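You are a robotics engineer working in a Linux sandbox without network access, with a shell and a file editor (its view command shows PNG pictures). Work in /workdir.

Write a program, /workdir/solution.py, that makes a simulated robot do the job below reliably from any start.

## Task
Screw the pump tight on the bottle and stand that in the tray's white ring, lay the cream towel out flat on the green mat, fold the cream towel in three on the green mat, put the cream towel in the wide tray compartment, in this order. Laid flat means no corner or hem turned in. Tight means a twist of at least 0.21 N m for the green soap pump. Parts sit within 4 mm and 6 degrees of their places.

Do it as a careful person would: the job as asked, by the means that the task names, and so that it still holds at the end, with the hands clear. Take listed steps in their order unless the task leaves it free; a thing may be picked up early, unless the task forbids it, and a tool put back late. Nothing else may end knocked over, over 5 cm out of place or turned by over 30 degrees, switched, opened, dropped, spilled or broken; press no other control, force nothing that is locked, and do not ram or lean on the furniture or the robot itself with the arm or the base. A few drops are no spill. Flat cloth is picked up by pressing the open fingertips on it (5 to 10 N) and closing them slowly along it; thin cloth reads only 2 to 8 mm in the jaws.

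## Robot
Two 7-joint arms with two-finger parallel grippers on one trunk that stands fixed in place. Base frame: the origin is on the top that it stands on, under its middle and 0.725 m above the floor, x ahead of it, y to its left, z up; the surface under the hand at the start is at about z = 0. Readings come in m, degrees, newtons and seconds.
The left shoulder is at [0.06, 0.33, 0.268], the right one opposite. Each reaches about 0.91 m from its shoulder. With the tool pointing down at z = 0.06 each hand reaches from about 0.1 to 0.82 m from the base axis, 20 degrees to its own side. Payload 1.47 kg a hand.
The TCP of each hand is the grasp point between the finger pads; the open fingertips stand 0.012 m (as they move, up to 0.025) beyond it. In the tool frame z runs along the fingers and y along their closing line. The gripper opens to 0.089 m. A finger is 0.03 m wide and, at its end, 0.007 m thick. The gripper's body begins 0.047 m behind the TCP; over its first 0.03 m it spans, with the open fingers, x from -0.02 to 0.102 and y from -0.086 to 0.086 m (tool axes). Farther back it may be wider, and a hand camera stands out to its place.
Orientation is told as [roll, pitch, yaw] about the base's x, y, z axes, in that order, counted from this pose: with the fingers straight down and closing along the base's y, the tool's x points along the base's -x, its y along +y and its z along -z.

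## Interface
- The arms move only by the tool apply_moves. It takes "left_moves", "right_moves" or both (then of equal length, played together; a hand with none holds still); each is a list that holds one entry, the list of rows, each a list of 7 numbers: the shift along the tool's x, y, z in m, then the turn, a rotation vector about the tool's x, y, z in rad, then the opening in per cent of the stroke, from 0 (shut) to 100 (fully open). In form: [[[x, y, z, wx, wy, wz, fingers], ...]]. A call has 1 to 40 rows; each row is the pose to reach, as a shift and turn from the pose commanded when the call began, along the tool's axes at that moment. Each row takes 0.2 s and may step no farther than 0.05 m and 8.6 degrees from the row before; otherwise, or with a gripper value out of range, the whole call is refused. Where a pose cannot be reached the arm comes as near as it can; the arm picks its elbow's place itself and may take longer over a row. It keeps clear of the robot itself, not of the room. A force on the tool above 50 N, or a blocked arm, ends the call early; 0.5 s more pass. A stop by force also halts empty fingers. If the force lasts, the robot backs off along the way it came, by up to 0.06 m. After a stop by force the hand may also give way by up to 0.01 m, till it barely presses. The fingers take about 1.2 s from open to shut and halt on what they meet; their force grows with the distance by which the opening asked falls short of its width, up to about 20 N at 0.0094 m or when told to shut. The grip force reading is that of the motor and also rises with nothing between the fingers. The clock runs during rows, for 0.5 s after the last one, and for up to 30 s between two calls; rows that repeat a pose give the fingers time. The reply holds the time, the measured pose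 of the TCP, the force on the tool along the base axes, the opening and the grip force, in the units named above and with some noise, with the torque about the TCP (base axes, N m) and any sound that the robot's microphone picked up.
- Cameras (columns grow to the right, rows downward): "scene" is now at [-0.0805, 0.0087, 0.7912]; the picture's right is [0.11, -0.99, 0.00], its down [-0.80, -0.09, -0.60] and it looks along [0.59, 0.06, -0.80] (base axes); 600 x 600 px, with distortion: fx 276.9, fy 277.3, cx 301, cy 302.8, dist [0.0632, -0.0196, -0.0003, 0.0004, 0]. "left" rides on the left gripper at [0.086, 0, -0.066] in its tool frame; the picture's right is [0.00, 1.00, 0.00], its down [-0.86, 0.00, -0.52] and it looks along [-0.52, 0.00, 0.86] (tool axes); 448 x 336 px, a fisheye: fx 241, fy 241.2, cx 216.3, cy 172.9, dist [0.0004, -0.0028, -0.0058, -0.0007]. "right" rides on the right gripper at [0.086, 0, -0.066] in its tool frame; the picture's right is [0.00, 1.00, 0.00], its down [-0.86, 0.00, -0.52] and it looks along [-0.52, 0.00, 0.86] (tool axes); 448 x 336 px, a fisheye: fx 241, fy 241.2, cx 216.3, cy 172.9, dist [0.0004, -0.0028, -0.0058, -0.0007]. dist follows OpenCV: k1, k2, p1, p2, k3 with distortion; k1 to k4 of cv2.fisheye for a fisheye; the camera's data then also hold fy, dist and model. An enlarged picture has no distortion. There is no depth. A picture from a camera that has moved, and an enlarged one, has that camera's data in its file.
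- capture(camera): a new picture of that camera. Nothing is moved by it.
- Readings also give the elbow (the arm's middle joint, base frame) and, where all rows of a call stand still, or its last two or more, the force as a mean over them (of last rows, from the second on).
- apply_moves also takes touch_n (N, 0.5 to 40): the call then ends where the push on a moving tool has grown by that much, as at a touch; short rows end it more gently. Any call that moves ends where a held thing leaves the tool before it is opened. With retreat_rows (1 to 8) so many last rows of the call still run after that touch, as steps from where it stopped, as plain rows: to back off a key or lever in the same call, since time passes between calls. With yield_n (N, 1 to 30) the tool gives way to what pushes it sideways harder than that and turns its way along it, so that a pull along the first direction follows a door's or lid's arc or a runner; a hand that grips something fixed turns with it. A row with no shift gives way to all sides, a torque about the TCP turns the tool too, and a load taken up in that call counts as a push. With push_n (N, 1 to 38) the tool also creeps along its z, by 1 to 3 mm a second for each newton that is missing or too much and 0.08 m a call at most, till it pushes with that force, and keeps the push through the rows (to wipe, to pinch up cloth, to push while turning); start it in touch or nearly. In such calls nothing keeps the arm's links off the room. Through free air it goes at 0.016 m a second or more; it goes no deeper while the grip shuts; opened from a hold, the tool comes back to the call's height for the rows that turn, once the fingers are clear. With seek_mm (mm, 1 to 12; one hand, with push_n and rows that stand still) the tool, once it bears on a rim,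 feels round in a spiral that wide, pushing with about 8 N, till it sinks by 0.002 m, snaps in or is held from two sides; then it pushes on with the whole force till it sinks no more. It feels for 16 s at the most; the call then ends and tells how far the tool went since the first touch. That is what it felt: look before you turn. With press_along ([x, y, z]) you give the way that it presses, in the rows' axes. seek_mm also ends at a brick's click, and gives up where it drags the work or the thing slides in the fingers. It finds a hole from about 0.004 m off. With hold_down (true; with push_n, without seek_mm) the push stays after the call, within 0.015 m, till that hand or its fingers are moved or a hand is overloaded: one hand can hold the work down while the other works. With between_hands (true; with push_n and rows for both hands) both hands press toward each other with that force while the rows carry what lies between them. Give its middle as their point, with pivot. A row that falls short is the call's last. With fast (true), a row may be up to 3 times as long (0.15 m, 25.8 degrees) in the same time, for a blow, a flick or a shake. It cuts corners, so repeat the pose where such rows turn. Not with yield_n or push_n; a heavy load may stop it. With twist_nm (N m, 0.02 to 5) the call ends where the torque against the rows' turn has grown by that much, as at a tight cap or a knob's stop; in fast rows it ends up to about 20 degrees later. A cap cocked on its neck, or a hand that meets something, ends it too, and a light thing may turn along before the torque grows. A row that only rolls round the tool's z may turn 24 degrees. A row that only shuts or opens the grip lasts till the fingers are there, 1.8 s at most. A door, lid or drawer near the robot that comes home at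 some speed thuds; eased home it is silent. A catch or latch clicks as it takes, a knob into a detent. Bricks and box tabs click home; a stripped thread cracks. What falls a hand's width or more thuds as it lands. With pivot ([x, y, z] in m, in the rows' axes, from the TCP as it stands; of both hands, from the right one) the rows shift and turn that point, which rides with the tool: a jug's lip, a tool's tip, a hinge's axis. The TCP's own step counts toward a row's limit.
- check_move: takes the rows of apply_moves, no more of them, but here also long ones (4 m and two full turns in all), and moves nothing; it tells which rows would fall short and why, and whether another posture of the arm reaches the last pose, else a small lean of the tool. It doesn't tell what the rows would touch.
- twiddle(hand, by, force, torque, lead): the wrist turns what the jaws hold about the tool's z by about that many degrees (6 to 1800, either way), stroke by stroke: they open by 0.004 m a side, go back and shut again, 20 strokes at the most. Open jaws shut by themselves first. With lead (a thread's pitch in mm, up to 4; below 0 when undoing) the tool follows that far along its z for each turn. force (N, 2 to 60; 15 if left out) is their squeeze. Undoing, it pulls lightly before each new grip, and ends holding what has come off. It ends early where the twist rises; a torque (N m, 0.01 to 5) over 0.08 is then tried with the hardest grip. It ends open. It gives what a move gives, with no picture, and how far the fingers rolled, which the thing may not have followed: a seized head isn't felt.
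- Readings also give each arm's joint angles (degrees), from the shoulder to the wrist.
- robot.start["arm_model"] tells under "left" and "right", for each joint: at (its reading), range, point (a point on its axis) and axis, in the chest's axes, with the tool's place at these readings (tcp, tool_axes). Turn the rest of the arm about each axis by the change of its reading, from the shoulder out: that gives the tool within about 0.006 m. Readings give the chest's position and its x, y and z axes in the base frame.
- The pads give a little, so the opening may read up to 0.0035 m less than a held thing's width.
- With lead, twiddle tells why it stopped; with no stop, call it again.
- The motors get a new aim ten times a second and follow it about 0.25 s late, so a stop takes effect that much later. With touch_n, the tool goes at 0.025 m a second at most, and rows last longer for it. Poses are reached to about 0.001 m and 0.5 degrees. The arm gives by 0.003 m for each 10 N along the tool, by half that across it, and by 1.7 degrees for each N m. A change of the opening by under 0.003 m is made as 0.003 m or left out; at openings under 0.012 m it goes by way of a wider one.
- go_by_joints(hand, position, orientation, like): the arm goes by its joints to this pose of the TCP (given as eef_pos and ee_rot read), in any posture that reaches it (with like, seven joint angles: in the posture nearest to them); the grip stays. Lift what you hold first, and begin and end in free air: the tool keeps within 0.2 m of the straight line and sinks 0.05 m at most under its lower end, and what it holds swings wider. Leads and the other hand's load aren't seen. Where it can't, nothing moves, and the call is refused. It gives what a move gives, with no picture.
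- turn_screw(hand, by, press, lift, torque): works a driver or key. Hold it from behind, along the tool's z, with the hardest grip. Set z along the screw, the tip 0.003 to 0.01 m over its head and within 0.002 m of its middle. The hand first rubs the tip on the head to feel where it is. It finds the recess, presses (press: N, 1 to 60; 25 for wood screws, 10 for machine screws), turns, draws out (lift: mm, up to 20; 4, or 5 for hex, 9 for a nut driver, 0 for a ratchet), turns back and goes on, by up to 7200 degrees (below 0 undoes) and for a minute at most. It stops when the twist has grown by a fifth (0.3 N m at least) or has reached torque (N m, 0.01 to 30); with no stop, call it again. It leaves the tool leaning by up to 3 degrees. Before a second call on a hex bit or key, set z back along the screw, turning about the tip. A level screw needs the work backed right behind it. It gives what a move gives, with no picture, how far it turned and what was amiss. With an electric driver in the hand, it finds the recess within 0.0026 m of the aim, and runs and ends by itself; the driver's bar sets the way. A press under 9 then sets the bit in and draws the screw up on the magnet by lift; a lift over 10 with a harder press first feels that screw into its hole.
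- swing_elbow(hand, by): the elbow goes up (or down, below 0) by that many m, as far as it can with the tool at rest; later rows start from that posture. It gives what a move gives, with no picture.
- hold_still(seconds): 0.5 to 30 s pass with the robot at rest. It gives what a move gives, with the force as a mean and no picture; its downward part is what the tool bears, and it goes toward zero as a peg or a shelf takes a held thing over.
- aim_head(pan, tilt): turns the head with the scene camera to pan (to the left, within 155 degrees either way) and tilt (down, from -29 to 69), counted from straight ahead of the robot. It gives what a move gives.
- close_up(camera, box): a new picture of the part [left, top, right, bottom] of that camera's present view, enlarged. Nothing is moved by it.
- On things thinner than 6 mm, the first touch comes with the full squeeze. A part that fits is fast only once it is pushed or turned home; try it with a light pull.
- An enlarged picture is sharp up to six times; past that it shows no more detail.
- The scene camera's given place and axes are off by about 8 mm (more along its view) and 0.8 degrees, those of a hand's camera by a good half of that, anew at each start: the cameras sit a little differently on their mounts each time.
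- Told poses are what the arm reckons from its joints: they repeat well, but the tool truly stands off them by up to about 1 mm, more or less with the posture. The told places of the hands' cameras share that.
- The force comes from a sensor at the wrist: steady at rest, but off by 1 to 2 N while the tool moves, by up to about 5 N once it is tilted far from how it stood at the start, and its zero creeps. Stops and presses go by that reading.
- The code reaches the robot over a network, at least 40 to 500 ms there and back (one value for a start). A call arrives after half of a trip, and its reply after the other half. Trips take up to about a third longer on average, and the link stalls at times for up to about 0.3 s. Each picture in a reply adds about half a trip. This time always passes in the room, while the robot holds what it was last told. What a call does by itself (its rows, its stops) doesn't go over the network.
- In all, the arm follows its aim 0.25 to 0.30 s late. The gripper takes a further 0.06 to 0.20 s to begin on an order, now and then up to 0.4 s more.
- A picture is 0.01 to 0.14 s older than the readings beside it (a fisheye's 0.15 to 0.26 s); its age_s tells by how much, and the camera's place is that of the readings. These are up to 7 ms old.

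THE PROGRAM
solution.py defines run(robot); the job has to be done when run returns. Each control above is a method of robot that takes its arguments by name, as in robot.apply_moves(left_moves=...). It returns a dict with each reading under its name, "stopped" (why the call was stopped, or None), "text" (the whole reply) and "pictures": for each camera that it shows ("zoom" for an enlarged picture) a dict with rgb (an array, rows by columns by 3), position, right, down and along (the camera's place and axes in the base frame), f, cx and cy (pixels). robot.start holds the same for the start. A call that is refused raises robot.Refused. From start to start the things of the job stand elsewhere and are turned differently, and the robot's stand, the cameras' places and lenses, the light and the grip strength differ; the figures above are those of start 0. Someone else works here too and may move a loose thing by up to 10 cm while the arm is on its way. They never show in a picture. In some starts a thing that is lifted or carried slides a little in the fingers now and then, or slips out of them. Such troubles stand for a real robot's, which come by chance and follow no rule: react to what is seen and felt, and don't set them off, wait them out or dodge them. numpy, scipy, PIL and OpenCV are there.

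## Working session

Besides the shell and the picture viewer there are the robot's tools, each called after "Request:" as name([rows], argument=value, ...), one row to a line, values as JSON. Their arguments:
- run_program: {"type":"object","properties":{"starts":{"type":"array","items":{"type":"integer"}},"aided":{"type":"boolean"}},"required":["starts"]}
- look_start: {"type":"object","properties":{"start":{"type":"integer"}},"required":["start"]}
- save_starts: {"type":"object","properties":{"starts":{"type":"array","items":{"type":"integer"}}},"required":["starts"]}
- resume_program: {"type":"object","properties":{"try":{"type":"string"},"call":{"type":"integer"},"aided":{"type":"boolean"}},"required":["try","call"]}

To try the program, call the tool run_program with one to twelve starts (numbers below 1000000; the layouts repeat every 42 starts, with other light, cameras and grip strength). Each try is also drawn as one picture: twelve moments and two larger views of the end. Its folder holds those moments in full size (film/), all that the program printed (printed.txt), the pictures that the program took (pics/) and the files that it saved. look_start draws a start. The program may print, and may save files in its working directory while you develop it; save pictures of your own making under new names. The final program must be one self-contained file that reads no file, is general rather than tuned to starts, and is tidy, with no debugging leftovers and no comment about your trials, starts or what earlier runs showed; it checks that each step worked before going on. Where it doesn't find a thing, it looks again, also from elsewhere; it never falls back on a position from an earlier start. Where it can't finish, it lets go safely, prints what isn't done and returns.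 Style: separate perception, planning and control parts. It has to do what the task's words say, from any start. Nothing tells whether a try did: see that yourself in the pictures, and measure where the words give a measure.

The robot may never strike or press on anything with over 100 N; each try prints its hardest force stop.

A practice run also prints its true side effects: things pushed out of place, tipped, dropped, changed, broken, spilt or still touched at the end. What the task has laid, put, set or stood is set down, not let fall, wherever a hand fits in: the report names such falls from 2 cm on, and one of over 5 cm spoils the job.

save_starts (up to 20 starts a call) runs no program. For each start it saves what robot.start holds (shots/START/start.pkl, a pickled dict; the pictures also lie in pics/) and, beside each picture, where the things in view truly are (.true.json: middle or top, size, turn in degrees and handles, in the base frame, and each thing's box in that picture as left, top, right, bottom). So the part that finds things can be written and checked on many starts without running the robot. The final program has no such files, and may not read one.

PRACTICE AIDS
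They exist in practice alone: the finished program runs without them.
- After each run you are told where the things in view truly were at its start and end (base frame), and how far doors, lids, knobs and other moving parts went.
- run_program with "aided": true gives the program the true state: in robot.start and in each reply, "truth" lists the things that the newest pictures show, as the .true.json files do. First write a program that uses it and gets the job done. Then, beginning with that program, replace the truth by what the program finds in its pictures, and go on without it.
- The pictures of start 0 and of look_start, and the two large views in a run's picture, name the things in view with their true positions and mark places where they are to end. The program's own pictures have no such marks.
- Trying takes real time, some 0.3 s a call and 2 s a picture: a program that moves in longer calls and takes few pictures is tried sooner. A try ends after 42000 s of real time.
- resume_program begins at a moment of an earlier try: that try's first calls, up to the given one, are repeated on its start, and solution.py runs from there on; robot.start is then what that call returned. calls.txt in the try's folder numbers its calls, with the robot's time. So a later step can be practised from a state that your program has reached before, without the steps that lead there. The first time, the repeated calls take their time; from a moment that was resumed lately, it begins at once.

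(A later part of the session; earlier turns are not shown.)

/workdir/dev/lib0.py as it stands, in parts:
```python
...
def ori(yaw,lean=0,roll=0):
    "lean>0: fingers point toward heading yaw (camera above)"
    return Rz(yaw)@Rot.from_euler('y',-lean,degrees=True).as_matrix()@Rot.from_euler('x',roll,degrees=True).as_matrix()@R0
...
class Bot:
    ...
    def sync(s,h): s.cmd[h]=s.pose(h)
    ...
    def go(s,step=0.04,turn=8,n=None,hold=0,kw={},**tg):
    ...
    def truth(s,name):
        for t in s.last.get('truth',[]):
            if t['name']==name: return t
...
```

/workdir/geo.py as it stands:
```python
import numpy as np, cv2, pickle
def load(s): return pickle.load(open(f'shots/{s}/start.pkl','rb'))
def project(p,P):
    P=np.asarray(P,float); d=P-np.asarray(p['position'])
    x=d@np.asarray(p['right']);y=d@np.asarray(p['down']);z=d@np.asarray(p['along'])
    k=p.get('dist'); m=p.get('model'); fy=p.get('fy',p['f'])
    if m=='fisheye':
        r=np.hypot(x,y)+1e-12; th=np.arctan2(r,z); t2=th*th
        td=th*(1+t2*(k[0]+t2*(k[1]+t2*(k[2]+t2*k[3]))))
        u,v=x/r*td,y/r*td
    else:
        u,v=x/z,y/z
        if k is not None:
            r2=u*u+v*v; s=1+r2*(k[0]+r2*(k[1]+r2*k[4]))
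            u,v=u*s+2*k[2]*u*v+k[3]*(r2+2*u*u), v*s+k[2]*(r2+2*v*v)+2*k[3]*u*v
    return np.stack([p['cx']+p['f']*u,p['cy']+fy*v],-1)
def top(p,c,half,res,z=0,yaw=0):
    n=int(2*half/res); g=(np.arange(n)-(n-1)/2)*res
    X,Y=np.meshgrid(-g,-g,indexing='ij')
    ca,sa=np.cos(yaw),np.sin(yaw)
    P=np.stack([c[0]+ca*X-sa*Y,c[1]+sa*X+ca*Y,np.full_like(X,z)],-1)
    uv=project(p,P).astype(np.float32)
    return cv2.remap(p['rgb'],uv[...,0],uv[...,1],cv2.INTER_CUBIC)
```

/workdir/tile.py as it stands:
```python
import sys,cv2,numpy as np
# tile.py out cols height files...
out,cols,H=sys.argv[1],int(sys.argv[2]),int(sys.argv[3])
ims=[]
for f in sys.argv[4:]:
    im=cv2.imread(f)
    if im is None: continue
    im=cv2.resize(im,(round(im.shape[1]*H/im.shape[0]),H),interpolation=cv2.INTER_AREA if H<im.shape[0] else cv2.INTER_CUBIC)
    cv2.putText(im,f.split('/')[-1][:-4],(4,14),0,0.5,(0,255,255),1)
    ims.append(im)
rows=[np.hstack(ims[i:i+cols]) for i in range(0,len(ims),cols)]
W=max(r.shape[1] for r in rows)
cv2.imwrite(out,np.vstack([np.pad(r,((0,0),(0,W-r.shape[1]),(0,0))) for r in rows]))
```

Request:
run_program(starts=[2,8,9,14], aided=true)

```text
start 2: the program ran to its end; ended at 18 s after 8 calls; force stops 0; side effects: guest towel is still touched; picture: runs/007_start2/film.png
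truly, at the start (base frame, m): washstand tray middle [0.34, -0.32, 0.01], turned -10.0 degrees; ribbed bottle middle [0.378, -0.256, 0.051], turned -10.0 degrees; green soap pump middle [0.352, -0.382, 0.02], turned -94.0 degrees; cream towel middle [0.335, 0.081, 0.019], its own corners [[0.229, 0.029, 0.005], [0.329, -0.005, 0.005], [0.463, -0.025, 0.004], [0.25, 0.072, 0.056]], 32% lying open; green mat top [0.385, 0.02, 0.0], turned -90.0 degrees; wide tray compartment top [0.375, -0.327, 0.005], turned -10.0 degrees; green soap pump head middle [0.416, -0.392, 0.018], slid to -0.0 (shut 0.0, open 0.009); blank module middle [0.285, 0.292, 0.016], turned -87.0 degrees; blue barred rocker middle [0.375, 0.333, 0.021], turned -90.0 degrees; red switch module middle [0.285, 0.348, 0.018], turned -92.0 degrees; red barred rocker middle [0.375, 0.385, 0.021], turned -90.0 degrees; rocker board middle [0.375, 0.385, 0.011], turned -90.0 degrees
truly, at the end (base frame, m): washstand tray middle [0.34, -0.32, 0.01], turned -10.0 degrees; ribbed bottle middle [0.378, -0.256, 0.051], turned -10.0 degrees; green soap pump middle [0.352, -0.382, 0.02], turned -94.0 degrees; cream towel middle [0.389, 0.097, 0.262], its own corners [[0.382, 0.028, 0.04], [0.446, 0.157, 0.114], [0.403, 0.096, 0.434], [0.4, 0.039, 0.265]], 11% lying open; green mat top [0.385, 0.02, 0.0], turned -90.0 degrees; wide tray compartment top [0.375, -0.327, 0.005], turned -10.0 degrees; green soap pump head middle [0.416, -0.392, 0.018], slid to -0.0 (shut 0.0, open 0.009)
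truly, parts that move: green soap pump head slides from 0 (shut) to 9 (open) mm: -0 at the start, -0 to -0 on the way, -0 at the end
T0 1798640590.688468
   towel [[0.229, 0.029, 0.005], [0.329, -0.005, 0.005], [0.463, -0.025, 0.004], [0.25, 0.072, 0.056]] 0.32 0.056
variant 90 0.05 0 yaw 20.51552487307646 [0.4455 0.0218]
pinch touch t=4.7 l p=[0.4457, 0.0218, 0.0211] r=[-0.1, -0.2, 20.7] F=[0.5, -0.4, 2.1] T=[0.03, 0.03, 0.0] gap=0.0792 gf=0.7 stopped in row 3 (left hand): the force on the tool changed by as much
pinch shut t=10.6 l p=[0.4461, 0.0214, 0.029] r=[0.1, 0.4, 20.1] F=[-0.8, 1.7, 8.1] T=[0.09, 0.07, 0.0] gap=0.0061 gf=16.2 
81.992014169693
up t=12.7 l p=[0.4443, 0.0227, 0.116] r=[0.2, 0.4, 20.1] F=[0.2, 0.0, -0.5] T=[0.02, 0.04, 0.0] gap=0.0055 gf=15.2 
   towel [[0.229, 0.03, 0.007], [0.328, -0.004, 0.003], [0.45, 0.018, 0.075], [0.256, 0.075, 0.055]] 0.3 0.113
118.17390894889832
up t=17.3 l p=[0.3975, 0.1, 0.4757] r=[0.2, 0.4, 20.2] F=[0.3, -0.1, -0.6] T=[0.02, 0.04, 0.0] gap=0.0055 gf=15.1 
   towel [[0.364, 0.034, 0.04], [0.444, 0.146, 0.112], [0.403, 0.096, 0.434], [0.388, 0.038, 0.265]] 0.11 0.473
168.43113708496094
   towel [[0.372, 0.03, 0.04], [0.44, 0.162, 0.114], [0.403, 0.096, 0.434], [0.395, 0.039, 0.264]] 0.12 0.473
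T1 1798640762.819308

start 8: the program ran to its end; ended at 23 s after 8 calls; force stops 0; side effects: guest towel is still touched; picture: runs/007_start8/film.png
truly, at the start (base frame, m): washstand tray middle [0.453, -0.31, 0.01], turned 88.0 degrees; ribbed bottle middle [0.384, -0.282, 0.051], turned 88.0 degrees; green soap pump middle [0.512, -0.289, 0.02], turned 5.0 degrees; cream towel middle [0.363, 0.094, 0.019], its own corners [[0.247, 0.072, 0.007], [0.335, 0.012, 0.007], [0.457, -0.042, 0.006], [0.277, 0.103, 0.054]], 32% lying open; green mat top [0.385, 0.02, 0.0], turned -90.0 degrees; wide tray compartment top [0.454, -0.275, 0.005], turned 88.0 degrees; green soap pump head middle [0.512, -0.224, 0.018], slid to -0.0 (shut 0.0, open 0.009); blank module middle [0.285, 0.292, 0.016], turned -87.0 degrees; blue barred rocker middle [0.375, 0.333, 0.021], turned -90.0 degrees; red switch module middle [0.285, 0.348, 0.018], turned -92.0 degrees
truly, at the end (base frame, m): washstand tray middle [0.453, -0.31, 0.01], turned 88.0 degrees; ribbed bottle middle [0.384, -0.282, 0.051], turned 88.0 degrees; green soap pump middle [0.512, -0.289, 0.02], turned 5.0 degrees; cream towel middle [0.392, 0.103, 0.24], its own corners [[0.344, 0.064, 0.014], [0.456, 0.186, 0.105], [0.407, 0.09, 0.437], [0.377, 0.033, 0.253]], 10% lying open; green mat top [0.385, 0.02, 0.0], turned -90.0 degrees; wide tray compartment top [0.454, -0.275, 0.005], turned 88.0 degrees; green soap pump head middle [0.512, -0.224, 0.018], slid to -0.0 (shut 0.0, open 0.009)
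truly, parts that move: green soap pump head slides from 0 (shut) to 9 (open) mm: -0 at the start, -0 to -0 on the way, -0 at the end
T0 1798640588.1990108
   towel [[0.247, 0.072, 0.007], [0.335, 0.012, 0.007], [0.457, -0.042, 0.006], [0.277, 0.103, 0.054]] 0.32 0.054
variant 65 0.04 0 yaw 6.1466256596466735 [ 0.4527 -0.0022]
pinch touch t=4.5 l p=[0.4533, -0.0026, 0.0258] r=[0.1, 0.1, 6.2] F=[0.1, -0.1, 1.5] T=[0.04, 0.01, 0.01] gap=0.0576 gf=0.1 stopped in row 3 (left hand): the force on the tool changed by as much
pinch shut t=15.3 l p=[0.4544, -0.0029, 0.0282] r=[-0.2, -0.3, 5.9] F=[-1.2, 1.7, 9.3] T=[0.08, 0.09, 0.0] gap=0.0072 gf=5.5 
148.17340445518494
up t=17.4 l p=[0.4513, -0.0015, 0.1154] r=[-0.1, -0.2, 5.9] F=[0.2, -0.2, -0.3] T=[0.04, 0.03, 0.0] gap=0.0068 gf=3.8 
   towel [[0.247, 0.073, 0.007], [0.335, 0.012, 0.006], [0.458, -0.008, 0.075], [0.279, 0.104, 0.053]] 0.31 0.104
179.72581148147583
up t=22.1 l p=[0.3996, 0.1001, 0.4751] r=[-0.1, -0.2, 5.9] F=[0.2, -0.1, -0.6] T=[0.02, 0.02, 0.0] gap=0.0068 gf=3.8 
   towel [[0.345, 0.107, 0.013], [0.479, 0.153, 0.102], [0.407, 0.089, 0.437], [0.361, 0.03, 0.255]] 0.1 0.464
221.9238986968994
   towel [[0.341, 0.094, 0.013], [0.456, 0.182, 0.104], [0.407, 0.09, 0.437], [0.37, 0.028, 0.255]] 0.1 0.464
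T1 1798640813.888159

start 9: the program ran to its end; ended at 23 s after 8 calls; force stops 0; side effects: guest towel is still touched; picture: runs/007_start9/film.png
truly, at the start (base frame, m): washstand tray middle [0.458, -0.331, 0.01], turned 80.0 degrees; ribbed bottle middle [0.394, -0.294, 0.051], turned 80.0 degrees; green soap pump middle [0.519, -0.319, 0.02], turned -4.0 degrees; cream towel middle [0.394, 0.088, 0.018], its own corners [[0.287, 0.07, 0.003], [0.376, 0.007, 0.005], [0.495, -0.04, 0.005], [0.317, 0.092, 0.061]], 31% lying open; green mat top [0.385, 0.02, 0.0], turned -90.0 degrees; wide tray compartment top [0.464, -0.296, 0.005], turned 80.0 degrees; green soap pump head middle [0.529, -0.255, 0.018], slid to -0.0 (shut 0.0, open 0.009); blank module middle [0.285, 0.292, 0.016], turned -87.0 degrees; blue barred rocker middle [0.375, 0.333, 0.021], turned -90.0 degrees; red switch module middle [0.285, 0.348, 0.018], turned -92.0 degrees
truly, at the end (base frame, m): washstand tray middle [0.458, -0.331, 0.01], turned 80.0 degrees; ribbed bottle middle [0.394, -0.294, 0.051], turned 80.0 degrees; green soap pump middle [0.519, -0.319, 0.02], turned -4.0 degrees; cream towel middle [0.388, 0.133, 0.272], its own corners [[0.332, 0.132, 0.053], [0.46, 0.186, 0.139], [0.413, 0.057, 0.461], [0.435, 0.114, 0.253]], 10% lying open; green mat top [0.385, 0.02, 0.0], turned -90.0 degrees; wide tray compartment top [0.464, -0.296, 0.005], turned 80.0 degrees; green soap pump head middle [0.529, -0.255, 0.018], slid to -0.0 (shut 0.0, open 0.009)
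truly, parts that move: green soap pump head slides from 0 (shut) to 9 (open) mm: -0 at the start, -0 to -0 on the way, -0 at the end
T0 1798640588.2074652
   towel [[0.287, 0.07, 0.003], [0.376, 0.007, 0.005], [0.495, -0.04, 0.005], [0.317, 0.092, 0.061]] 0.31 0.061
variant 70 0.045 90 yaw 98.44036527550664 [0.4884 0.0045]
pinch touch t=6.1 l p=[0.4894, 0.0042, 0.0247] r=[-0.1, -0.1, 98.4] F=[0.3, -0.5, 1.6] T=[0.02, 0.04, 0.01] gap=0.0616 gf=0.4 stopped in row 3 (left hand): the force on the tool changed by as much
pinch shut t=16.3 l p=[0.4886, 0.0026, 0.0277] r=[0.2, 0.4, 98.4] F=[-2.4, 0.0, 8.7] T=[-0.05, 0.17, -0.02] gap=0.0076 gf=4.8 
142.9625163078308
up t=18.1 l p=[0.4877, 0.0064, 0.1145] r=[0.2, 0.1, 98.4] F=[-0.1, 0.0, -0.5] T=[0.0, -0.01, 0.0] gap=0.0072 gf=3.4 
   towel [[0.287, 0.07, 0.003], [0.376, 0.007, 0.004], [0.502, -0.035, 0.101], [0.317, 0.087, 0.059]] 0.27 0.116
171.74408054351807
up t=22.6 l p=[0.3994, 0.0994, 0.4758] r=[0.2, 0.1, 98.5] F=[-0.4, 0.0, -0.5] T=[-0.02, -0.06, -0.01] gap=0.0072 gf=4.2 
   towel [[0.336, 0.144, 0.052], [0.465, 0.183, 0.139], [0.413, 0.057, 0.461], [0.433, 0.111, 0.252]] 0.1 0.475
218.86333394050598
   towel [[0.332, 0.139, 0.053], [0.462, 0.187, 0.139], [0.413, 0.057, 0.461], [0.434, 0.112, 0.252]] 0.1 0.475
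T1 1798640810.126294

start 14: the program ran to its end; ended at 24 s after 8 calls; force stops 0; side effects: guest towel is still touched; picture: runs/007_start14/film.png
truly, at the start (base frame, m): washstand tray middle [0.465, -0.316, 0.01], turned 134.0 degrees; ribbed bottle middle [0.397, -0.347, 0.051], turned 134.0 degrees; green soap pump middle [0.491, -0.26, 0.02], turned 51.0 degrees; cream towel middle [0.361, 0.114, 0.019], its own corners [[0.258, 0.058, 0.007], [0.358, 0.027, 0.007], [0.483, 0.002, 0.006], [0.277, 0.106, 0.055]], 32% lying open; green mat top [0.385, 0.02, 0.0], turned -90.0 degrees; wide tray compartment top [0.441, -0.291, 0.005], turned 134.0 degrees; green soap pump head middle [0.445, -0.215, 0.018], slid to -0.0 (shut 0.0, open 0.009); blank module middle [0.285, 0.292, 0.016], turned -87.0 degrees; blue barred rocker middle [0.375, 0.333, 0.021], turned -90.0 degrees; red switch module middle [0.285, 0.348, 0.018], turned -92.0 degrees
truly, at the end (base frame, m): washstand tray middle [0.465, -0.316, 0.01], turned 134.0 degrees; ribbed bottle middle [0.397, -0.347, 0.051], turned 134.0 degrees; green soap pump middle [0.491, -0.26, 0.02], turned 51.0 degrees; cream towel middle [0.38, 0.092, 0.233], its own corners [[0.334, 0.058, 0.006], [0.411, 0.17, 0.088], [0.395, 0.098, 0.456], [0.383, 0.02, 0.251]], 10% lying open; green mat top [0.385, 0.02, 0.0], turned -90.0 degrees; wide tray compartment top [0.441, -0.291, 0.005], turned 134.0 degrees; green soap pump head middle [0.445, -0.215, 0.018], slid to -0.0 (shut 0.0, open 0.009)
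truly, parts that move: green soap pump head slides from 0 (shut) to 9 (open) mm: -0 at the start, -0 to -0 on the way, -0 at the end
T0 1798640588.7850616
   towel [[0.258, 0.058, 0.007], [0.358, 0.027, 0.007], [0.483, 0.002, 0.006], [0.277, 0.106, 0.055]] 0.32 0.055
variant 90 0.025 0 yaw 18.212873270228556 [0.4752 0.0257]
pinch touch t=4.9 l p=[0.4755, 0.0252, 0.0193] r=[0.3, 0.1, 18.2] F=[-0.3, 0.6, 2.2] T=[0.05, 0.03, 0.0] gap=0.0812 gf=1.2 stopped in row 3 (left hand): the force on the tool changed by as much
pinch shut t=16.0 l p=[0.4764, 0.0264, 0.0283] r=[-0.2, -0.5, 18.1] F=[-0.9, 2.4, 8.0] T=[0.07, 0.04, -0.02] gap=0.0072 gf=3.2 
128.71287298202515
up t=18.4 l p=[0.4741, 0.0257, 0.1168] r=[-0.5, 0.0, 18.1] F=[0.2, 0.2, -0.1] T=[0.0, 0.03, 0.0] gap=0.004 gf=28.3 
   towel [[0.257, 0.058, 0.008], [0.357, 0.026, 0.006], [0.468, 0.023, 0.096], [0.283, 0.112, 0.055]] 0.31 0.111
164.0506076812744
up t=23.4 l p=[0.401, 0.1012, 0.4768] r=[-0.6, -0.1, 18.1] F=[0.0, 0.2, -0.2] T=[-0.04, -0.01, 0.01] gap=0.004 gf=27.9 
   towel [[0.34, 0.066, 0.005], [0.41, 0.173, 0.089], [0.395, 0.098, 0.456], [0.381, 0.027, 0.248]] 0.1 0.471
212.9441521167755
   towel [[0.331, 0.07, 0.006], [0.421, 0.175, 0.09], [0.395, 0.098, 0.456], [0.373, 0.023, 0.25]] 0.09 0.471
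T1 1798640806.2359896
```

```bash
cd /workdir; python3 tile.py v/t.jpg 4 300 runs/007_start{2,8,9,14}/p01*.png runs/007_start{2,8,9,14}/p02*.png runs/007_start{2,8,9,14}/p03*.png
```

```text
(no output)
```

View /workdir/v/t.jpg

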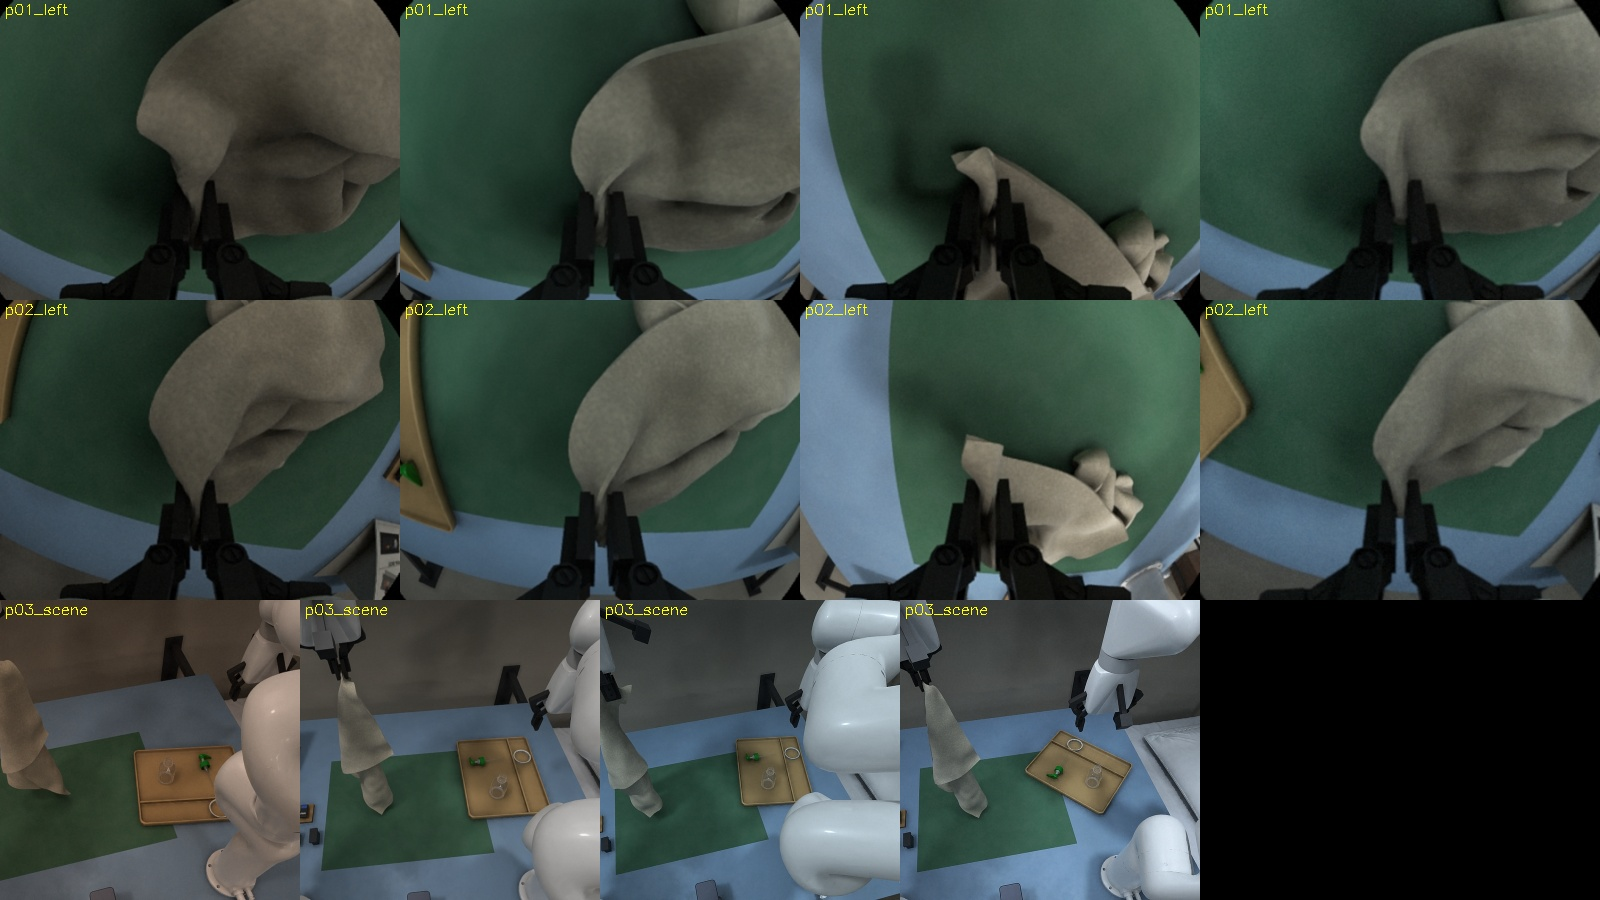

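```bash
cd /workdir; cat >> dev/lib0.py <<'E'
def check(b,**paths):
    a={}
    for h,v in paths.items():
        p0,Rc=b.cmd[h]
        a[h+'_moves']=[[[*map(float,Rc.T@(np.array(p)-p0)),*map(float,Rot.from_matrix(Rc.T@R).as_rotvec()),float(g)] for p,R,g in v]]
    return b.r.check_move(**a)['text']
E
cat > dev/e4.py <<'E'
def run(robot):
    b=Bot(robot); t0=time.time()
    me={0.158:'left',0.142:'right',0.117:'left',0.123:'right'}; c=b.truth('cream towel')['centre'][0]; k=min(me,key=lambda k:abs(k-c)); h=me[k]
    z=0.03 if k in(0.158,0.142) else 0.28
    o='right' if h=='left' else 'left'; sg=1 if h=='left' else -1
    for hh,s in(('left',1),('right',-1)):
        r=robot.go_by_joints(hand=hh,position=[0.4,0.33*s,0.3],orientation=[0,0,180],like=[0,-20,0,120,0,80,0]); b.last=r; b.sync(hh); print(r['text'])
    b.go(**{o:([0.45,-0.5*sg,0.35],None,None)})
    b.go(**{h:([0.33,0.1*sg,0.3],None,None)}); print(b.last['text'])
    out={}
    for yaw,lean in[(180,0),(180,30),(180,-25),(0,0),(0,-30),(90,0),(270,0),(90,25),(270,25)]:
        print('yaw',yaw,'lean',lean)
        for x in(0.2,0.16,0.12,0.08):
            line=''
            for y in(0.22,0.18,0.14,0.07,0,-0.1,-0.18):
                path=[([0.33,0.1*sg,0.3],ori(sg*(180+(yaw-180)*t)),50) for t in(0.5,1)]
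                R=ori(sg*yaw,lean)
                path+=[([0.3,y*sg*0.7,z+0.12],R,50),([x,y*sg,z+0.05],R,50),([x,y*sg,z],R,50)]
                tx=check(b,**{h:path}); out[(yaw,lean,x,y)]=tx
                if 'fall short' not in tx: c='ok'
                else:
                    c='B' if 'body' in tx else 'J' if 'joint' in tx else 'S' if 'itself' in tx else '?'
                    c+= '-' if 'no clear posture' in tx else '+'
                line+=' %3s'%c
            print('   x',x,line)
    pickle.dump(out,open('out.pkl','wb')); print(time.time()-t0)
E
cat dev/lib0.py dev/e4.py > solution.py
```

```text
(no output)
```

Request:
run_program(starts=[1,3,5,7], aided=true)

```text
start 1: the program ran to its end; ended at 23 s after 256 calls; force stops 0; side effects: none; picture: runs/008_start1/film.png
truly, at the start (base frame, m): washstand tray middle [0.544, -0.109, 0.01], turned -104.0 degrees; ribbed bottle middle [0.606, -0.15, 0.051], turned -104.0 degrees; green soap pump middle [0.482, -0.118, 0.02], turned 173.0 degrees; cream towel middle [0.158, -0.064, 0.019], its own corners [[0.213, -0.169, 0.007], [0.239, -0.072, 0.007], [0.27, 0.057, 0.006], [0.172, -0.147, 0.052]], 31% lying open; green mat top [0.18, -0.015, 0.0], turned 0.0 degrees; wide tray compartment top [0.536, -0.143, 0.005], turned -104.0 degrees; green soap pump head middle [0.468, -0.18, 0.018], slid to -0.0 (shut 0.0, open 0.009)
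truly, at the end (base frame, m): washstand tray middle [0.544, -0.109, 0.01], turned -104.0 degrees; ribbed bottle middle [0.606, -0.15, 0.051], turned -104.0 degrees; green soap pump middle [0.482, -0.118, 0.02], turned 173.0 degrees; cream towel middle [0.158, -0.064, 0.019], its own corners [[0.213, -0.169, 0.007], [0.239, -0.072, 0.007], [0.27, 0.057, 0.006], [0.172, -0.147, 0.052]], 31% lying open; green mat top [0.18, -0.015, 0.0], turned 0.0 degrees; wide tray compartment top [0.536, -0.143, 0.005], turned -104.0 degrees; green soap pump head middle [0.468, -0.18, 0.018], slid to -0.0 (shut 0.0, open 0.009)
truly, parts that move: green soap pump head slides from 0 (shut) to 9 (open) mm: -0 at the start, -0 to -0 on the way, -0 at the end
bow: [-0.027, -0.331, 0.553]
chest position: [0.0001, 0.0, 0.2682]
chest axes: [[1.0, 0.0, 0.0], [0.0, 1.0, 0.0], [0.0, 0.0, 1.0]]
head pan, tilt: [-6.6, 65.2]
clock: 10.6
left_eef_pos: [0.3293, 0.0996, 0.3002]
left_ee_rot: [-0.2, 0.0, 179.9]
left_force: [0.1, 0.0, 0.1]
left_wrist_torque: [-0.01, 0.02, -0.01]
left_finger_gap: 0.0889
left_grasp_force: 0.0
left_joint angles: [10.6, -27.0, 24.4, 128.2, 10.9, 77.0, 30.0]
left_elbow: [-0.0331, 0.3251, 0.551]
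right_eef_pos: [0.4503, -0.5004, 0.3494]
right_ee_rot: [0.1, -0.1, -179.8]
right_force: [-0.1, 0.2, -0.1]
right_wrist_torque: [-0.02, -0.02, 0.0]
right_finger_gap: 0.0889
right_grasp_force: 0.1
right_joint angles: [-6.6, -10.5, -15.1, 107.9, -2.9, 82.4, -21.2]
right_elbow: [0.055, -0.343, 0.5649]
left joints allow a turn about the tool's z of: [220.0, -180.0]
chest position: [0.0001, 0.0, 0.2682]
chest axes: [[1.0, 0.0, 0.0], [0.0, 1.0, 0.0], [0.0, 0.0, 1.0]]
head pan, tilt: [-6.6, 65.2]
yaw 180 lean 0
   x 0.2   ok  ok  ok  ok  ok  ok  ok
   x 0.16   J+  ok  ok  ok  ok  ok  ok
   x 0.12   J-  J+  ok  ok  ok  ok  ?-
   x 0.08   J-  J-  ok  ok  ok  ok  ?-
yaw 180 lean 30
   x 0.2   ok  ok  ok  ok  ok  ok  ok
   x 0.16   ok  ok  ok  ok  ok  ok  ok
   x 0.12   B-  ok  ok  ok  ok  ok  ok
   x 0.08   B-  ok  ok  ok  ok  ok  ok
yaw 180 lean -25
   x 0.2   J-  J-  ok  ok  ok  ok  ?-
   x 0.16   J-  J-  ok  ok  ok  ok  ?-
   x 0.12   J-  J-  ok  ok  B-  ok  ?-
   x 0.08   J-  B-  ok  ok  B-  ok  ?-
yaw 0 lean 0
   x 0.2   B+  B+  B+  B+  B+  B+  B+
   x 0.16   B+  B+  B+  B+  B+  B+  B+
   x 0.12   B-  B+  B+  B+  B-  B+  B-
   x 0.08   B-  B-  B+  B+  B-  B+  B-
yaw 0 lean -30
   x 0.2   ok  ok  ok  ok  B+  B+  B+
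   x 0.16   B+  B+  ok  B+  B+  B+  B+
   x 0.12   B-  B+  B+  B+  B+  B+  B+
   x 0.08   B-  B+  B+  B+  B+  B+  B+
yaw 90 lean 0
   x 0.2   ok  ok  ok  ok  ok  ok  ok
   x 0.16   J+  ok  ok  ok  ok  ok  ok
   x 0.12   J+  J+  ok  ok  ok  ok  ?-
   x 0.08   J-  J+  ok  ok  B-  ok  ?-
yaw 270 lean 0
   x 0.2   B+  ok  ok  ok  ok  ok  ok
   x 0.16   J+  J+  ok  ok  ok  ok  ok
   x 0.12   J-  J-  J+  ok  ok  ok  ?-
   x 0.08   J-  J-  B+  ok  B-  ok  ?-
yaw 90 lean 25
   x 0.2   ok  ok  ok  ok  ok  ok  ok
   x 0.16   ok  ok  ok  ok  ok  ok  ?-
   x 0.12   ok  ok  ok  ok  ok  ?-  ?-
   x 0.08   ok  ok  ok  ok  B-  ?-  ?-
yaw 270 lean 25
   x 0.2   J+  J+  B+  ok  ok  ok  ok
   x 0.16   J-  J-  B+  J+  ok  ok  ok
   x 0.12   J-  J-  B-  J+  ok  ok  ok
   x 0.08   J-  J-  J-  J+  B-  ok  ok
332.9022285938263

start 3: the program ran to its end; ended at 24 s after 256 calls; force stops 0; side effects: none; picture: runs/008_start3/film.png
truly, at the start (base frame, m): washstand tray middle [0.507, -0.097, 0.01], turned -179.0 degrees; ribbed bottle middle [0.483, -0.168, 0.051], turned -179.0 degrees; green soap pump middle [0.483, -0.04, 0.02], turned 98.0 degrees; cream towel middle [0.142, -0.109, 0.019], its own corners [[0.169, -0.222, 0.005], [0.226, -0.13, 0.006], [0.266, 0.004, 0.006], [0.136, -0.197, 0.054]], 32% lying open; green mat top [0.18, -0.015, 0.0], turned 0.0 degrees; wide tray compartment top [0.472, -0.098, 0.005], turned -179.0 degrees; green soap pump head middle [0.419, -0.042, 0.018], slid to -0.0 (shut 0.0, open 0.009)
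truly, at the end (base frame, m): washstand tray middle [0.507, -0.097, 0.01], turned -179.0 degrees; ribbed bottle middle [0.483, -0.168, 0.051], turned -179.0 degrees; green soap pump middle [0.483, -0.04, 0.02], turned 98.0 degrees; cream towel middle [0.142, -0.109, 0.019], its own corners [[0.169, -0.222, 0.005], [0.226, -0.13, 0.006], [0.266, 0.004, 0.006], [0.136, -0.197, 0.054]], 32% lying open; green mat top [0.18, -0.015, 0.0], turned 0.0 degrees; wide tray compartment top [0.472, -0.098, 0.005], turned -179.0 degrees; green soap pump head middle [0.419, -0.042, 0.018], slid to -0.0 (shut 0.0, open 0.009)
truly, parts that move: green soap pump head slides from 0 (shut) to 9 (open) mm: -0 at the start, -0 to -0 on the way, -0 at the end
0269, -0.329, 0.5531]
chest position: [-0.0001, 0.0002, 0.2679]
chest axes: [[1.0, 0.0, 0.0], [0.0, 1.0, 0.0], [0.0, 0.0, 1.0]]
head pan, tilt: [-9.4, 67.0]
clock: 11.4
left_eef_pos: [0.4504, 0.499, 0.3499]
left_ee_rot: [0.2, 0.1, -179.9]
left_force: [-0.2, -0.2, -0.1]
left_wrist_torque: [0.01, -0.04, 0.0]
left_finger_gap: 0.0888
left_grasp_force: 0.0
left_joint angles: [-5.9, -10.7, -15.7, 107.9, -2.7, 82.4, -20.9]
left_elbow: [0.054, 0.3439, 0.5651]
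right_eef_pos: [0.3298, -0.0995, 0.3017]
right_ee_rot: [0.2, 0.0, -180.0]
right_force: [0.4, -0.2, -0.3]
right_wrist_torque: [0.03, 0.06, 0.0]
right_finger_gap: 0.0888
right_grasp_force: 0.1
right_joint angles: [10.6, -26.9, 24.3, 127.9, 10.9, 77.2, 30.0]
right_elbow: [-0.032, -0.3249, 0.5509]
right joints allow a turn about the tool's z of: [180.0, -220.0]
chest position: [-0.0001, 0.0002, 0.2679]
chest axes: [[1.0, 0.0, 0.0], [0.0, 1.0, 0.0], [0.0, 0.0, 1.0]]
head pan, tilt: [-9.4, 67.0]
yaw 180 lean 0
   x 0.2   ok  ok  ok  ok  ok  ok  ok
   x 0.16   J+  ok  ok  ok  ok  ok  ok
   x 0.12   J-  J+  ok  ok  ok  ok  ?-
   x 0.08   J-  J+  ok  ok  ok  ok  ?-
yaw 180 lean 30
   x 0.2   ok  ok  ok  ok  ok  ok  ok
   x 0.16   ok  ok  ok  ok  ok  ok  ok
   x 0.12   B-  ok  ok  ok  ok  ok  ok
   x 0.08   B-  ok  ok  ok  ok  ok  ok
yaw 180 lean -25
   x 0.2   J-  J-  ok  ok  ok  ok  ?-
   x 0.16   J-  J-  ok  ok  ok  ok  ?-
   x 0.12   J-  J-  ok  ok  B-  ok  ?-
   x 0.08   J-  B-  ok  ok  B-  ok  ?-
yaw 0 lean 0
   x 0.2   ok  ok  ok  ok  ok  ok  ok
   x 0.16   J+  ok  ok  ok  ok  ok  ok
   x 0.12   J-  J+  ok  ok  B-  ok  ?-
   x 0.08   J-  J+  ok  ok  B-  ok  ?-
yaw 0 lean -30
   x 0.2   ok  ok  ok  ok  ok  ok  ok
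   x 0.16   ok  ok  ok  ok  ok  ok  ok
   x 0.12   B-  ok  ok  ok  ok  ok  ok
   x 0.08   B-  ok  ok  ok  ok  ok  ok
yaw 90 lean 0
   x 0.2   ok  ok  ok  ok  ok  ok  ok
   x 0.16   J+  ok  ok  ok  ok  ok  ok
   x 0.12   J+  J+  ok  ok  ok  ok  ?-
   x 0.08   J-  J+  ok  ok  B-  ok  ?-
yaw 270 lean 0
   x 0.2   B+  ok  ok  ok  ok  ok  ok
   x 0.16   J+  J+  ok  ok  ok  ok  ok
   x 0.12   J-  J-  J+  ok  ok  ok  ?-
   x 0.08   J-  B-  B+  ok  B-  ok  ?-
yaw 90 lean 25
   x 0.2   ok  ok  ok  ok  ok  ok  ok
   x 0.16   ok  ok  ok  ok  ok  ok  ?-
   x 0.12   ok  ok  ok  ok  ok  ?-  ?-
   x 0.08   ok  ok  ok  ok  B-  ?-  ?-
yaw 270 lean 25
   x 0.2   J+  J+  B+  ok  ok  ok  ok
   x 0.16   J-  J-  B+  J+  ok  ok  ok
   x 0.12   J-  J-  B-  J+  ok  ok  ok
   x 0.08   J-  J-  J-  J+  B-  ok  ok
216.8665270805359

start 5: the program ran to its end; ended at 30 s after 256 calls; force stops 0; side effects: none; picture: runs/008_start5/film.png
truly, at the start (base frame, m): washstand tray middle [0.499, -0.154, 0.01], turned -122.0 degrees; ribbed bottle middle [0.545, -0.212, 0.051], turned -122.0 degrees; green soap pump middle [0.438, -0.142, 0.02], turned 155.0 degrees; cream towel middle [0.117, -0.089, 0.018], its own corners [[0.158, -0.198, 0.006], [0.208, -0.107, 0.027], [0.245, 0.015, 0.005], [0.11, -0.172, 0.063]], 33% lying open; green mat top [0.18, -0.015, 0.0], turned 0.0 degrees; wide tray compartment top [0.481, -0.183, 0.005], turned -122.0 degrees; green soap pump head middle [0.405, -0.197, 0.018], slid to -0.0 (shut 0.0, open 0.009)
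truly, at the end (base frame, m): washstand tray middle [0.499, -0.154, 0.01], turned -122.0 degrees; ribbed bottle middle [0.545, -0.212, 0.051], turned -122.0 degrees; green soap pump middle [0.438, -0.142, 0.02], turned 155.0 degrees; cream towel middle [0.117, -0.089, 0.018], its own corners [[0.158, -0.198, 0.006], [0.208, -0.107, 0.027], [0.245, 0.015, 0.005], [0.11, -0.172, 0.063]], 33% lying open; green mat top [0.18, -0.015, 0.0], turned 0.0 degrees; wide tray compartment top [0.481, -0.183, 0.005], turned -122.0 degrees; green soap pump head middle [0.405, -0.197, 0.018], slid to -0.0 (shut 0.0, open 0.009)
truly, parts that move: green soap pump head slides from 0 (shut) to 9 (open) mm: -0 at the start, -0 to -0 on the way, -0 at the end
_elbow: [-0.0259, -0.328, 0.5529]
chest position: [-0.0001, 0.0, 0.2681]
chest axes: [[1.0, 0.0, 0.0], [0.0, 1.0, 0.0], [0.0, 0.0, 1.0]]
head pan, tilt: [-7.0, 65.8]
clock: 12.6
left_eef_pos: [0.3301, 0.1002, 0.2997]
left_ee_rot: [0.0, 0.0, 179.9]
left_force: [0.0, 0.1, -0.7]
left_wrist_torque: [-0.01, 0.0, 0.0]
left_finger_gap: 0.0889
left_grasp_force: 0.0
left_joint angles: [9.6, -27.2, 24.9, 128.4, 11.4, 76.8, 29.3]
left_elbow: [-0.034, 0.323, 0.55]
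right_eef_pos: [0.4499, -0.499, 0.3506]
right_ee_rot: [-0.2, -0.2, -179.9]
right_force: [-0.1, -0.2, 0.1]
right_wrist_torque: [0.02, -0.02, 0.0]
right_finger_gap: 0.0889
right_grasp_force: 0.1
right_joint angles: [-8.0, -10.5, -13.9, 107.7, -2.4, 82.7, -21.4]
right_elbow: [0.0552, -0.342, 0.5649]
left joints allow a turn about the tool's z of: [220.0, -180.0]
chest position: [-0.0001, 0.0, 0.2681]
chest axes: [[1.0, 0.0, 0.0], [0.0, 1.0, 0.0], [0.0, 0.0, 1.0]]
head pan, tilt: [-7.0, 65.8]
yaw 180 lean 0
   x 0.2   ok  ok  ok  ok  ok  ok  ok
   x 0.16   ok  ok  ok  ok  ok  ok  ok
   x 0.12   ok  ok  ok  ok  ok  ok  ?-
   x 0.08   B-  ok  ok  ok  ok  ok  ?-
yaw 180 lean 30
   x 0.2   ok  ok  ok  ok  ok  ok  ok
   x 0.16   ok  ok  ok  ok  ok  ok  ok
   x 0.12   ok  ok  ok  ok  ok  ok  ?-
   x 0.08   B-  ok  ok  ok  ok  ok  ?-
yaw 180 lean -25
   x 0.2   ok  ok  ok  ok  ok  ok  ok
   x 0.16   ok  ok  ok  ok  ok  ok  ?-
   x 0.12   ok  ok  ok  ok  ok  ok  ?-
   x 0.08   B-  ok  ok  ok  ok  ok  ?-
yaw 0 lean 0
   x 0.2   ok  ok  ok  ok  ok  ok  ok
   x 0.16   ok  ok  ok  ok  ok  ok  ok
   x 0.12   ok  ok  ok  ok  ok  ok  ?-
   x 0.08   B-  ok  ok  ok  ok  ok  ?-
yaw 0 lean -30
   x 0.2   ok  ok  ok  ok  ok  ok  ok
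   x 0.16   ok  ok  ok  ok  ok  ok  ok
   x 0.12   ok  ok  ok  ok  ok  ok  ?-
   x 0.08   B-  ok  ok  ok  ok  ok  ?-
yaw 90 lean 0
   x 0.2   ok  ok  ok  ok  ok  ok  ok
   x 0.16   ok  ok  ok  ok  ok  ok  ok
   x 0.12   ok  ok  ok  ok  ok  ok  ?-
   x 0.08   ok  ok  ok  ok  ok  ?-  ?-
yaw 270 lean 0
   x 0.2   ok  ok  ok  ok  ok  ok  ok
   x 0.16   ok  ok  ok  ok  ok  ok  ok
   x 0.12   ok  ok  ok  ok  ok  ok  ?-
   x 0.08   ok  ok  ok  ok  ok  ok  ?-
yaw 90 lean 25
   x 0.2   ok  ok  ok  ok  ok  ok  ?+
   x 0.16   ok  ok  ok  ok  ok  ok  ?-
   x 0.12   ok  ok  ok  ok  ok  ?-  ?-
   x 0.08   ok  ok  ok  ok  ok  ?-  ?-
yaw 270 lean 25
   x 0.2   ok  ok  ok  ok  ok  ok  ok
   x 0.16   ok  ok  ok  ok  ok  ok  ok
   x 0.12   B-  ok  ok  ok  ok  ok  ?-
   x 0.08   B-  B-  ok  ok  ok  ok  ?+
153.3762023448944

start 7: the program ran to its end; ended at 101 s after 256 calls; force stops 0; side effects: none; picture: runs/008_start7/film.png
truly, at the start (base frame, m): washstand tray middle [0.544, -0.139, 0.01], turned 109.0 degrees; ribbed bottle middle [0.47, -0.138, 0.051], turned 109.0 degrees; green soap pump middle [0.592, -0.098, 0.02], turned 26.0 degrees; cream towel middle [0.123, -0.101, 0.019], its own corners [[0.146, -0.216, 0.005], [0.206, -0.123, 0.005], [0.253, -0.002, 0.006], [0.116, -0.183, 0.055]], 31% lying open; green mat top [0.18, -0.015, 0.0], turned 0.0 degrees; wide tray compartment top [0.533, -0.106, 0.005], turned 109.0 degrees; green soap pump head middle [0.569, -0.038, 0.018], slid to -0.0 (shut 0.0, open 0.009)
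truly, at the end (base frame, m): washstand tray middle [0.544, -0.139, 0.01], turned 109.0 degrees; ribbed bottle middle [0.47, -0.138, 0.051], turned 109.0 degrees; green soap pump middle [0.592, -0.098, 0.02], turned 26.0 degrees; cream towel middle [0.123, -0.101, 0.019], its own corners [[0.146, -0.216, 0.005], [0.206, -0.123, 0.005], [0.253, -0.002, 0.006], [0.116, -0.183, 0.055]], 31% lying open; green mat top [0.18, -0.015, 0.0], turned 0.0 degrees; wide tray compartment top [0.533, -0.106, 0.005], turned 109.0 degrees; green soap pump head middle [0.569, -0.038, 0.018], slid to -0.0 (shut 0.0, open 0.009)
truly, parts that move: green soap pump head slides from 0 (shut) to 9 (open) mm: -0 at the start, -0 to -0 on the way, -0 at the end
: [-0.0268, -0.33, 0.5529]
chest position: [0.0, -0.0002, 0.2681]
chest axes: [[1.0, 0.0, 0.0], [0.0, 1.0, 0.0], [0.0, 0.0, 1.0]]
head pan, tilt: [-12.1, 68.8]
clock: 12.2
left_eef_pos: [0.4518, 0.4998, 0.3493]
left_ee_rot: [-0.1, 0.2, -179.9]
left_force: [-0.1, 0.0, 0.1]
left_wrist_torque: [0.0, -0.01, 0.0]
left_finger_gap: 0.0887
left_grasp_force: 0.0
left_joint angles: [-6.6, -10.5, -15.1, 107.9, -2.8, 82.0, -20.9]
left_elbow: [0.055, 0.3429, 0.565]
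right_eef_pos: [0.3301, -0.0996, 0.3003]
right_ee_rot: [0.0, 0.0, 180.0]
right_force: [-0.2, 0.3, 0.1]
right_wrist_torque: [-0.05, -0.04, 0.0]
right_finger_gap: 0.0887
right_grasp_force: 0.0
right_joint angles: [11.0, -26.9, 23.9, 128.3, 10.8, 76.8, 30.1]
right_elbow: [-0.0322, -0.3259, 0.551]
right joints allow a turn about the tool's z of: [180.0, -220.0]
chest position: [0.0, -0.0002, 0.2681]
chest axes: [[1.0, 0.0, 0.0], [0.0, 1.0, 0.0], [0.0, 0.0, 1.0]]
head pan, tilt: [-12.1, 68.8]
yaw 180 lean 0
   x 0.2   ok  ok  ok  ok  ok  ok  ok
   x 0.16   ok  ok  ok  ok  ok  ok  ok
   x 0.12   ok  ok  ok  ok  ok  ok  ?-
   x 0.08   B-  ok  ok  ok  ok  ok  ?-
yaw 180 lean 30
   x 0.2   ok  ok  ok  ok  ok  ok  ok
   x 0.16   ok  ok  ok  ok  ok  ok  ok
   x 0.12   ok  ok  ok  ok  ok  ok  ?-
   x 0.08   B-  ok  ok  ok  ok  ok  ?-
yaw 180 lean -25
   x 0.2   ok  ok  ok  ok  ok  ok  ok
   x 0.16   ok  ok  ok  ok  ok  ok  ?-
   x 0.12   ok  ok  ok  ok  ok  ok  ?-
   x 0.08   B-  ok  ok  ok  ok  ok  ?-
yaw 0 lean 0
   x 0.2   ok  ok  ok  B+  B+  B+  B+
   x 0.16   B+  B+  ok  B+  B+  B+  B+
   x 0.12   B+  B+  ok  B+  B+  B+  B-
   x 0.08   B-  B+  B+  B+  B+  B+  B-
yaw 0 lean -30
   x 0.2   ok  ok  ok  B+  B+  J+  B+
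   x 0.16   B+  B+  ok  B+  B+  J+  B+
   x 0.12   B+  B+  B+  B+  B+  J+  B-
   x 0.08   B-  B+  B+  B+  B+  J+  B-
yaw 90 lean 0
   x 0.2   ok  ok  ok  ok  ok  ok  ok
   x 0.16   ok  ok  ok  ok  ok  ok  ok
   x 0.12   ok  ok  ok  ok  ok  ok  ?-
   x 0.08   ok  ok  ok  ok  ok  ?-  ?-
yaw 270 lean 0
   x 0.2   ok  ok  ok  ok  ok  ok  ok
   x 0.16   ok  ok  ok  ok  ok  ok  ok
   x 0.12   ok  ok  ok  ok  ok  ok  ?-
   x 0.08   ok  ok  ok  ok  ok  ok  ?-
yaw 90 lean 25
   x 0.2   ok  ok  ok  ok  ok  ok  ?+
   x 0.16   ok  ok  ok  ok  ok  ok  ?-
   x 0.12   ok  ok  ok  ok  ok  ?-  ?-
   x 0.08   ok  ok  ok  ok  ok  ?-  ?-
yaw 270 lean 25
   x 0.2   ok  ok  ok  ok  ok  ok  ok
   x 0.16   ok  ok  ok  ok  ok  ok  ok
   x 0.12   B-  ok  ok  ok  ok  ok  ?-
   x 0.08   B-  B-  ok  ok  ok  ok  ?+
494.89577889442444
```

```bash
cd /workdir; which gcc cc g++ clang; cat > m1.py <<'E'
from geo import *
def plane(p,o,u,v,ur,vr,res,grid=0.01):
    U,V=np.meshgrid(np.arange(ur[0],ur[1],res),np.arange(vr[1],vr[0],-res))
    P=np.array(o)+U[...,None]*np.array(u)+V[...,None]*np.array(v)
    uv=project(p,P).astype(np.float32)
    im=cv2.remap(p['rgb'],uv[...,0],uv[...,1],cv2.INTER_CUBIC)[:,:,::-1].astype(float)
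    im=np.clip(im*1.6,0,255).astype(np.uint8).copy()
    for a in np.arange(np.ceil(ur[0]/grid),ur[1]/grid):
        for b in np.arange(np.ceil(vr[0]/grid),vr[1]/grid):
            x,y=int((a*grid-ur[0])/res),int((vr[1]-b*grid)/res)
            cv2.circle(im,(x,y),3 if a==0 or b==0 else 1,(0,0,255),-1)
    return im
if __name__=='__main__':
    d='runs/005_start0/'
    p=pickle.load(open(d+'pump2.pkl','rb')); a=np.radians(84)
    A=plane(p,[0.625,-0.195,0.02],[np.cos(a),np.sin(a),0],[-np.sin(a),np.cos(a),0],(-0.06,0.09),(-0.045,0.03),0.00015)
    p=pickle.load(open(d+'bottle1.pkl','rb'))
    B=plane(p,[0.5,-0.164,0],[0,-1,0],[0,0,1],(-0.0375,0.0375),(-0.02,0.13),0.0003)
    cv2.imwrite('v/t.jpg',np.hstack([A[:500],B[:500]]))
E
python3 m1.py
```

```text
which: no gcc in (/usr/local/sbin:/usr/local/bin:/usr/sbin:/usr/bin:/sbin:/bin)
which: no cc in (/usr/local/sbin:/usr/local/bin:/usr/sbin:/usr/bin:/sbin:/bin)
which: no g++ in (/usr/local/sbin:/usr/local/bin:/usr/sbin:/usr/bin:/sbin:/bin)
which: no clang in (/usr/local/sbin:/usr/local/bin:/usr/sbin:/usr/bin:/sbin:/bin)
```

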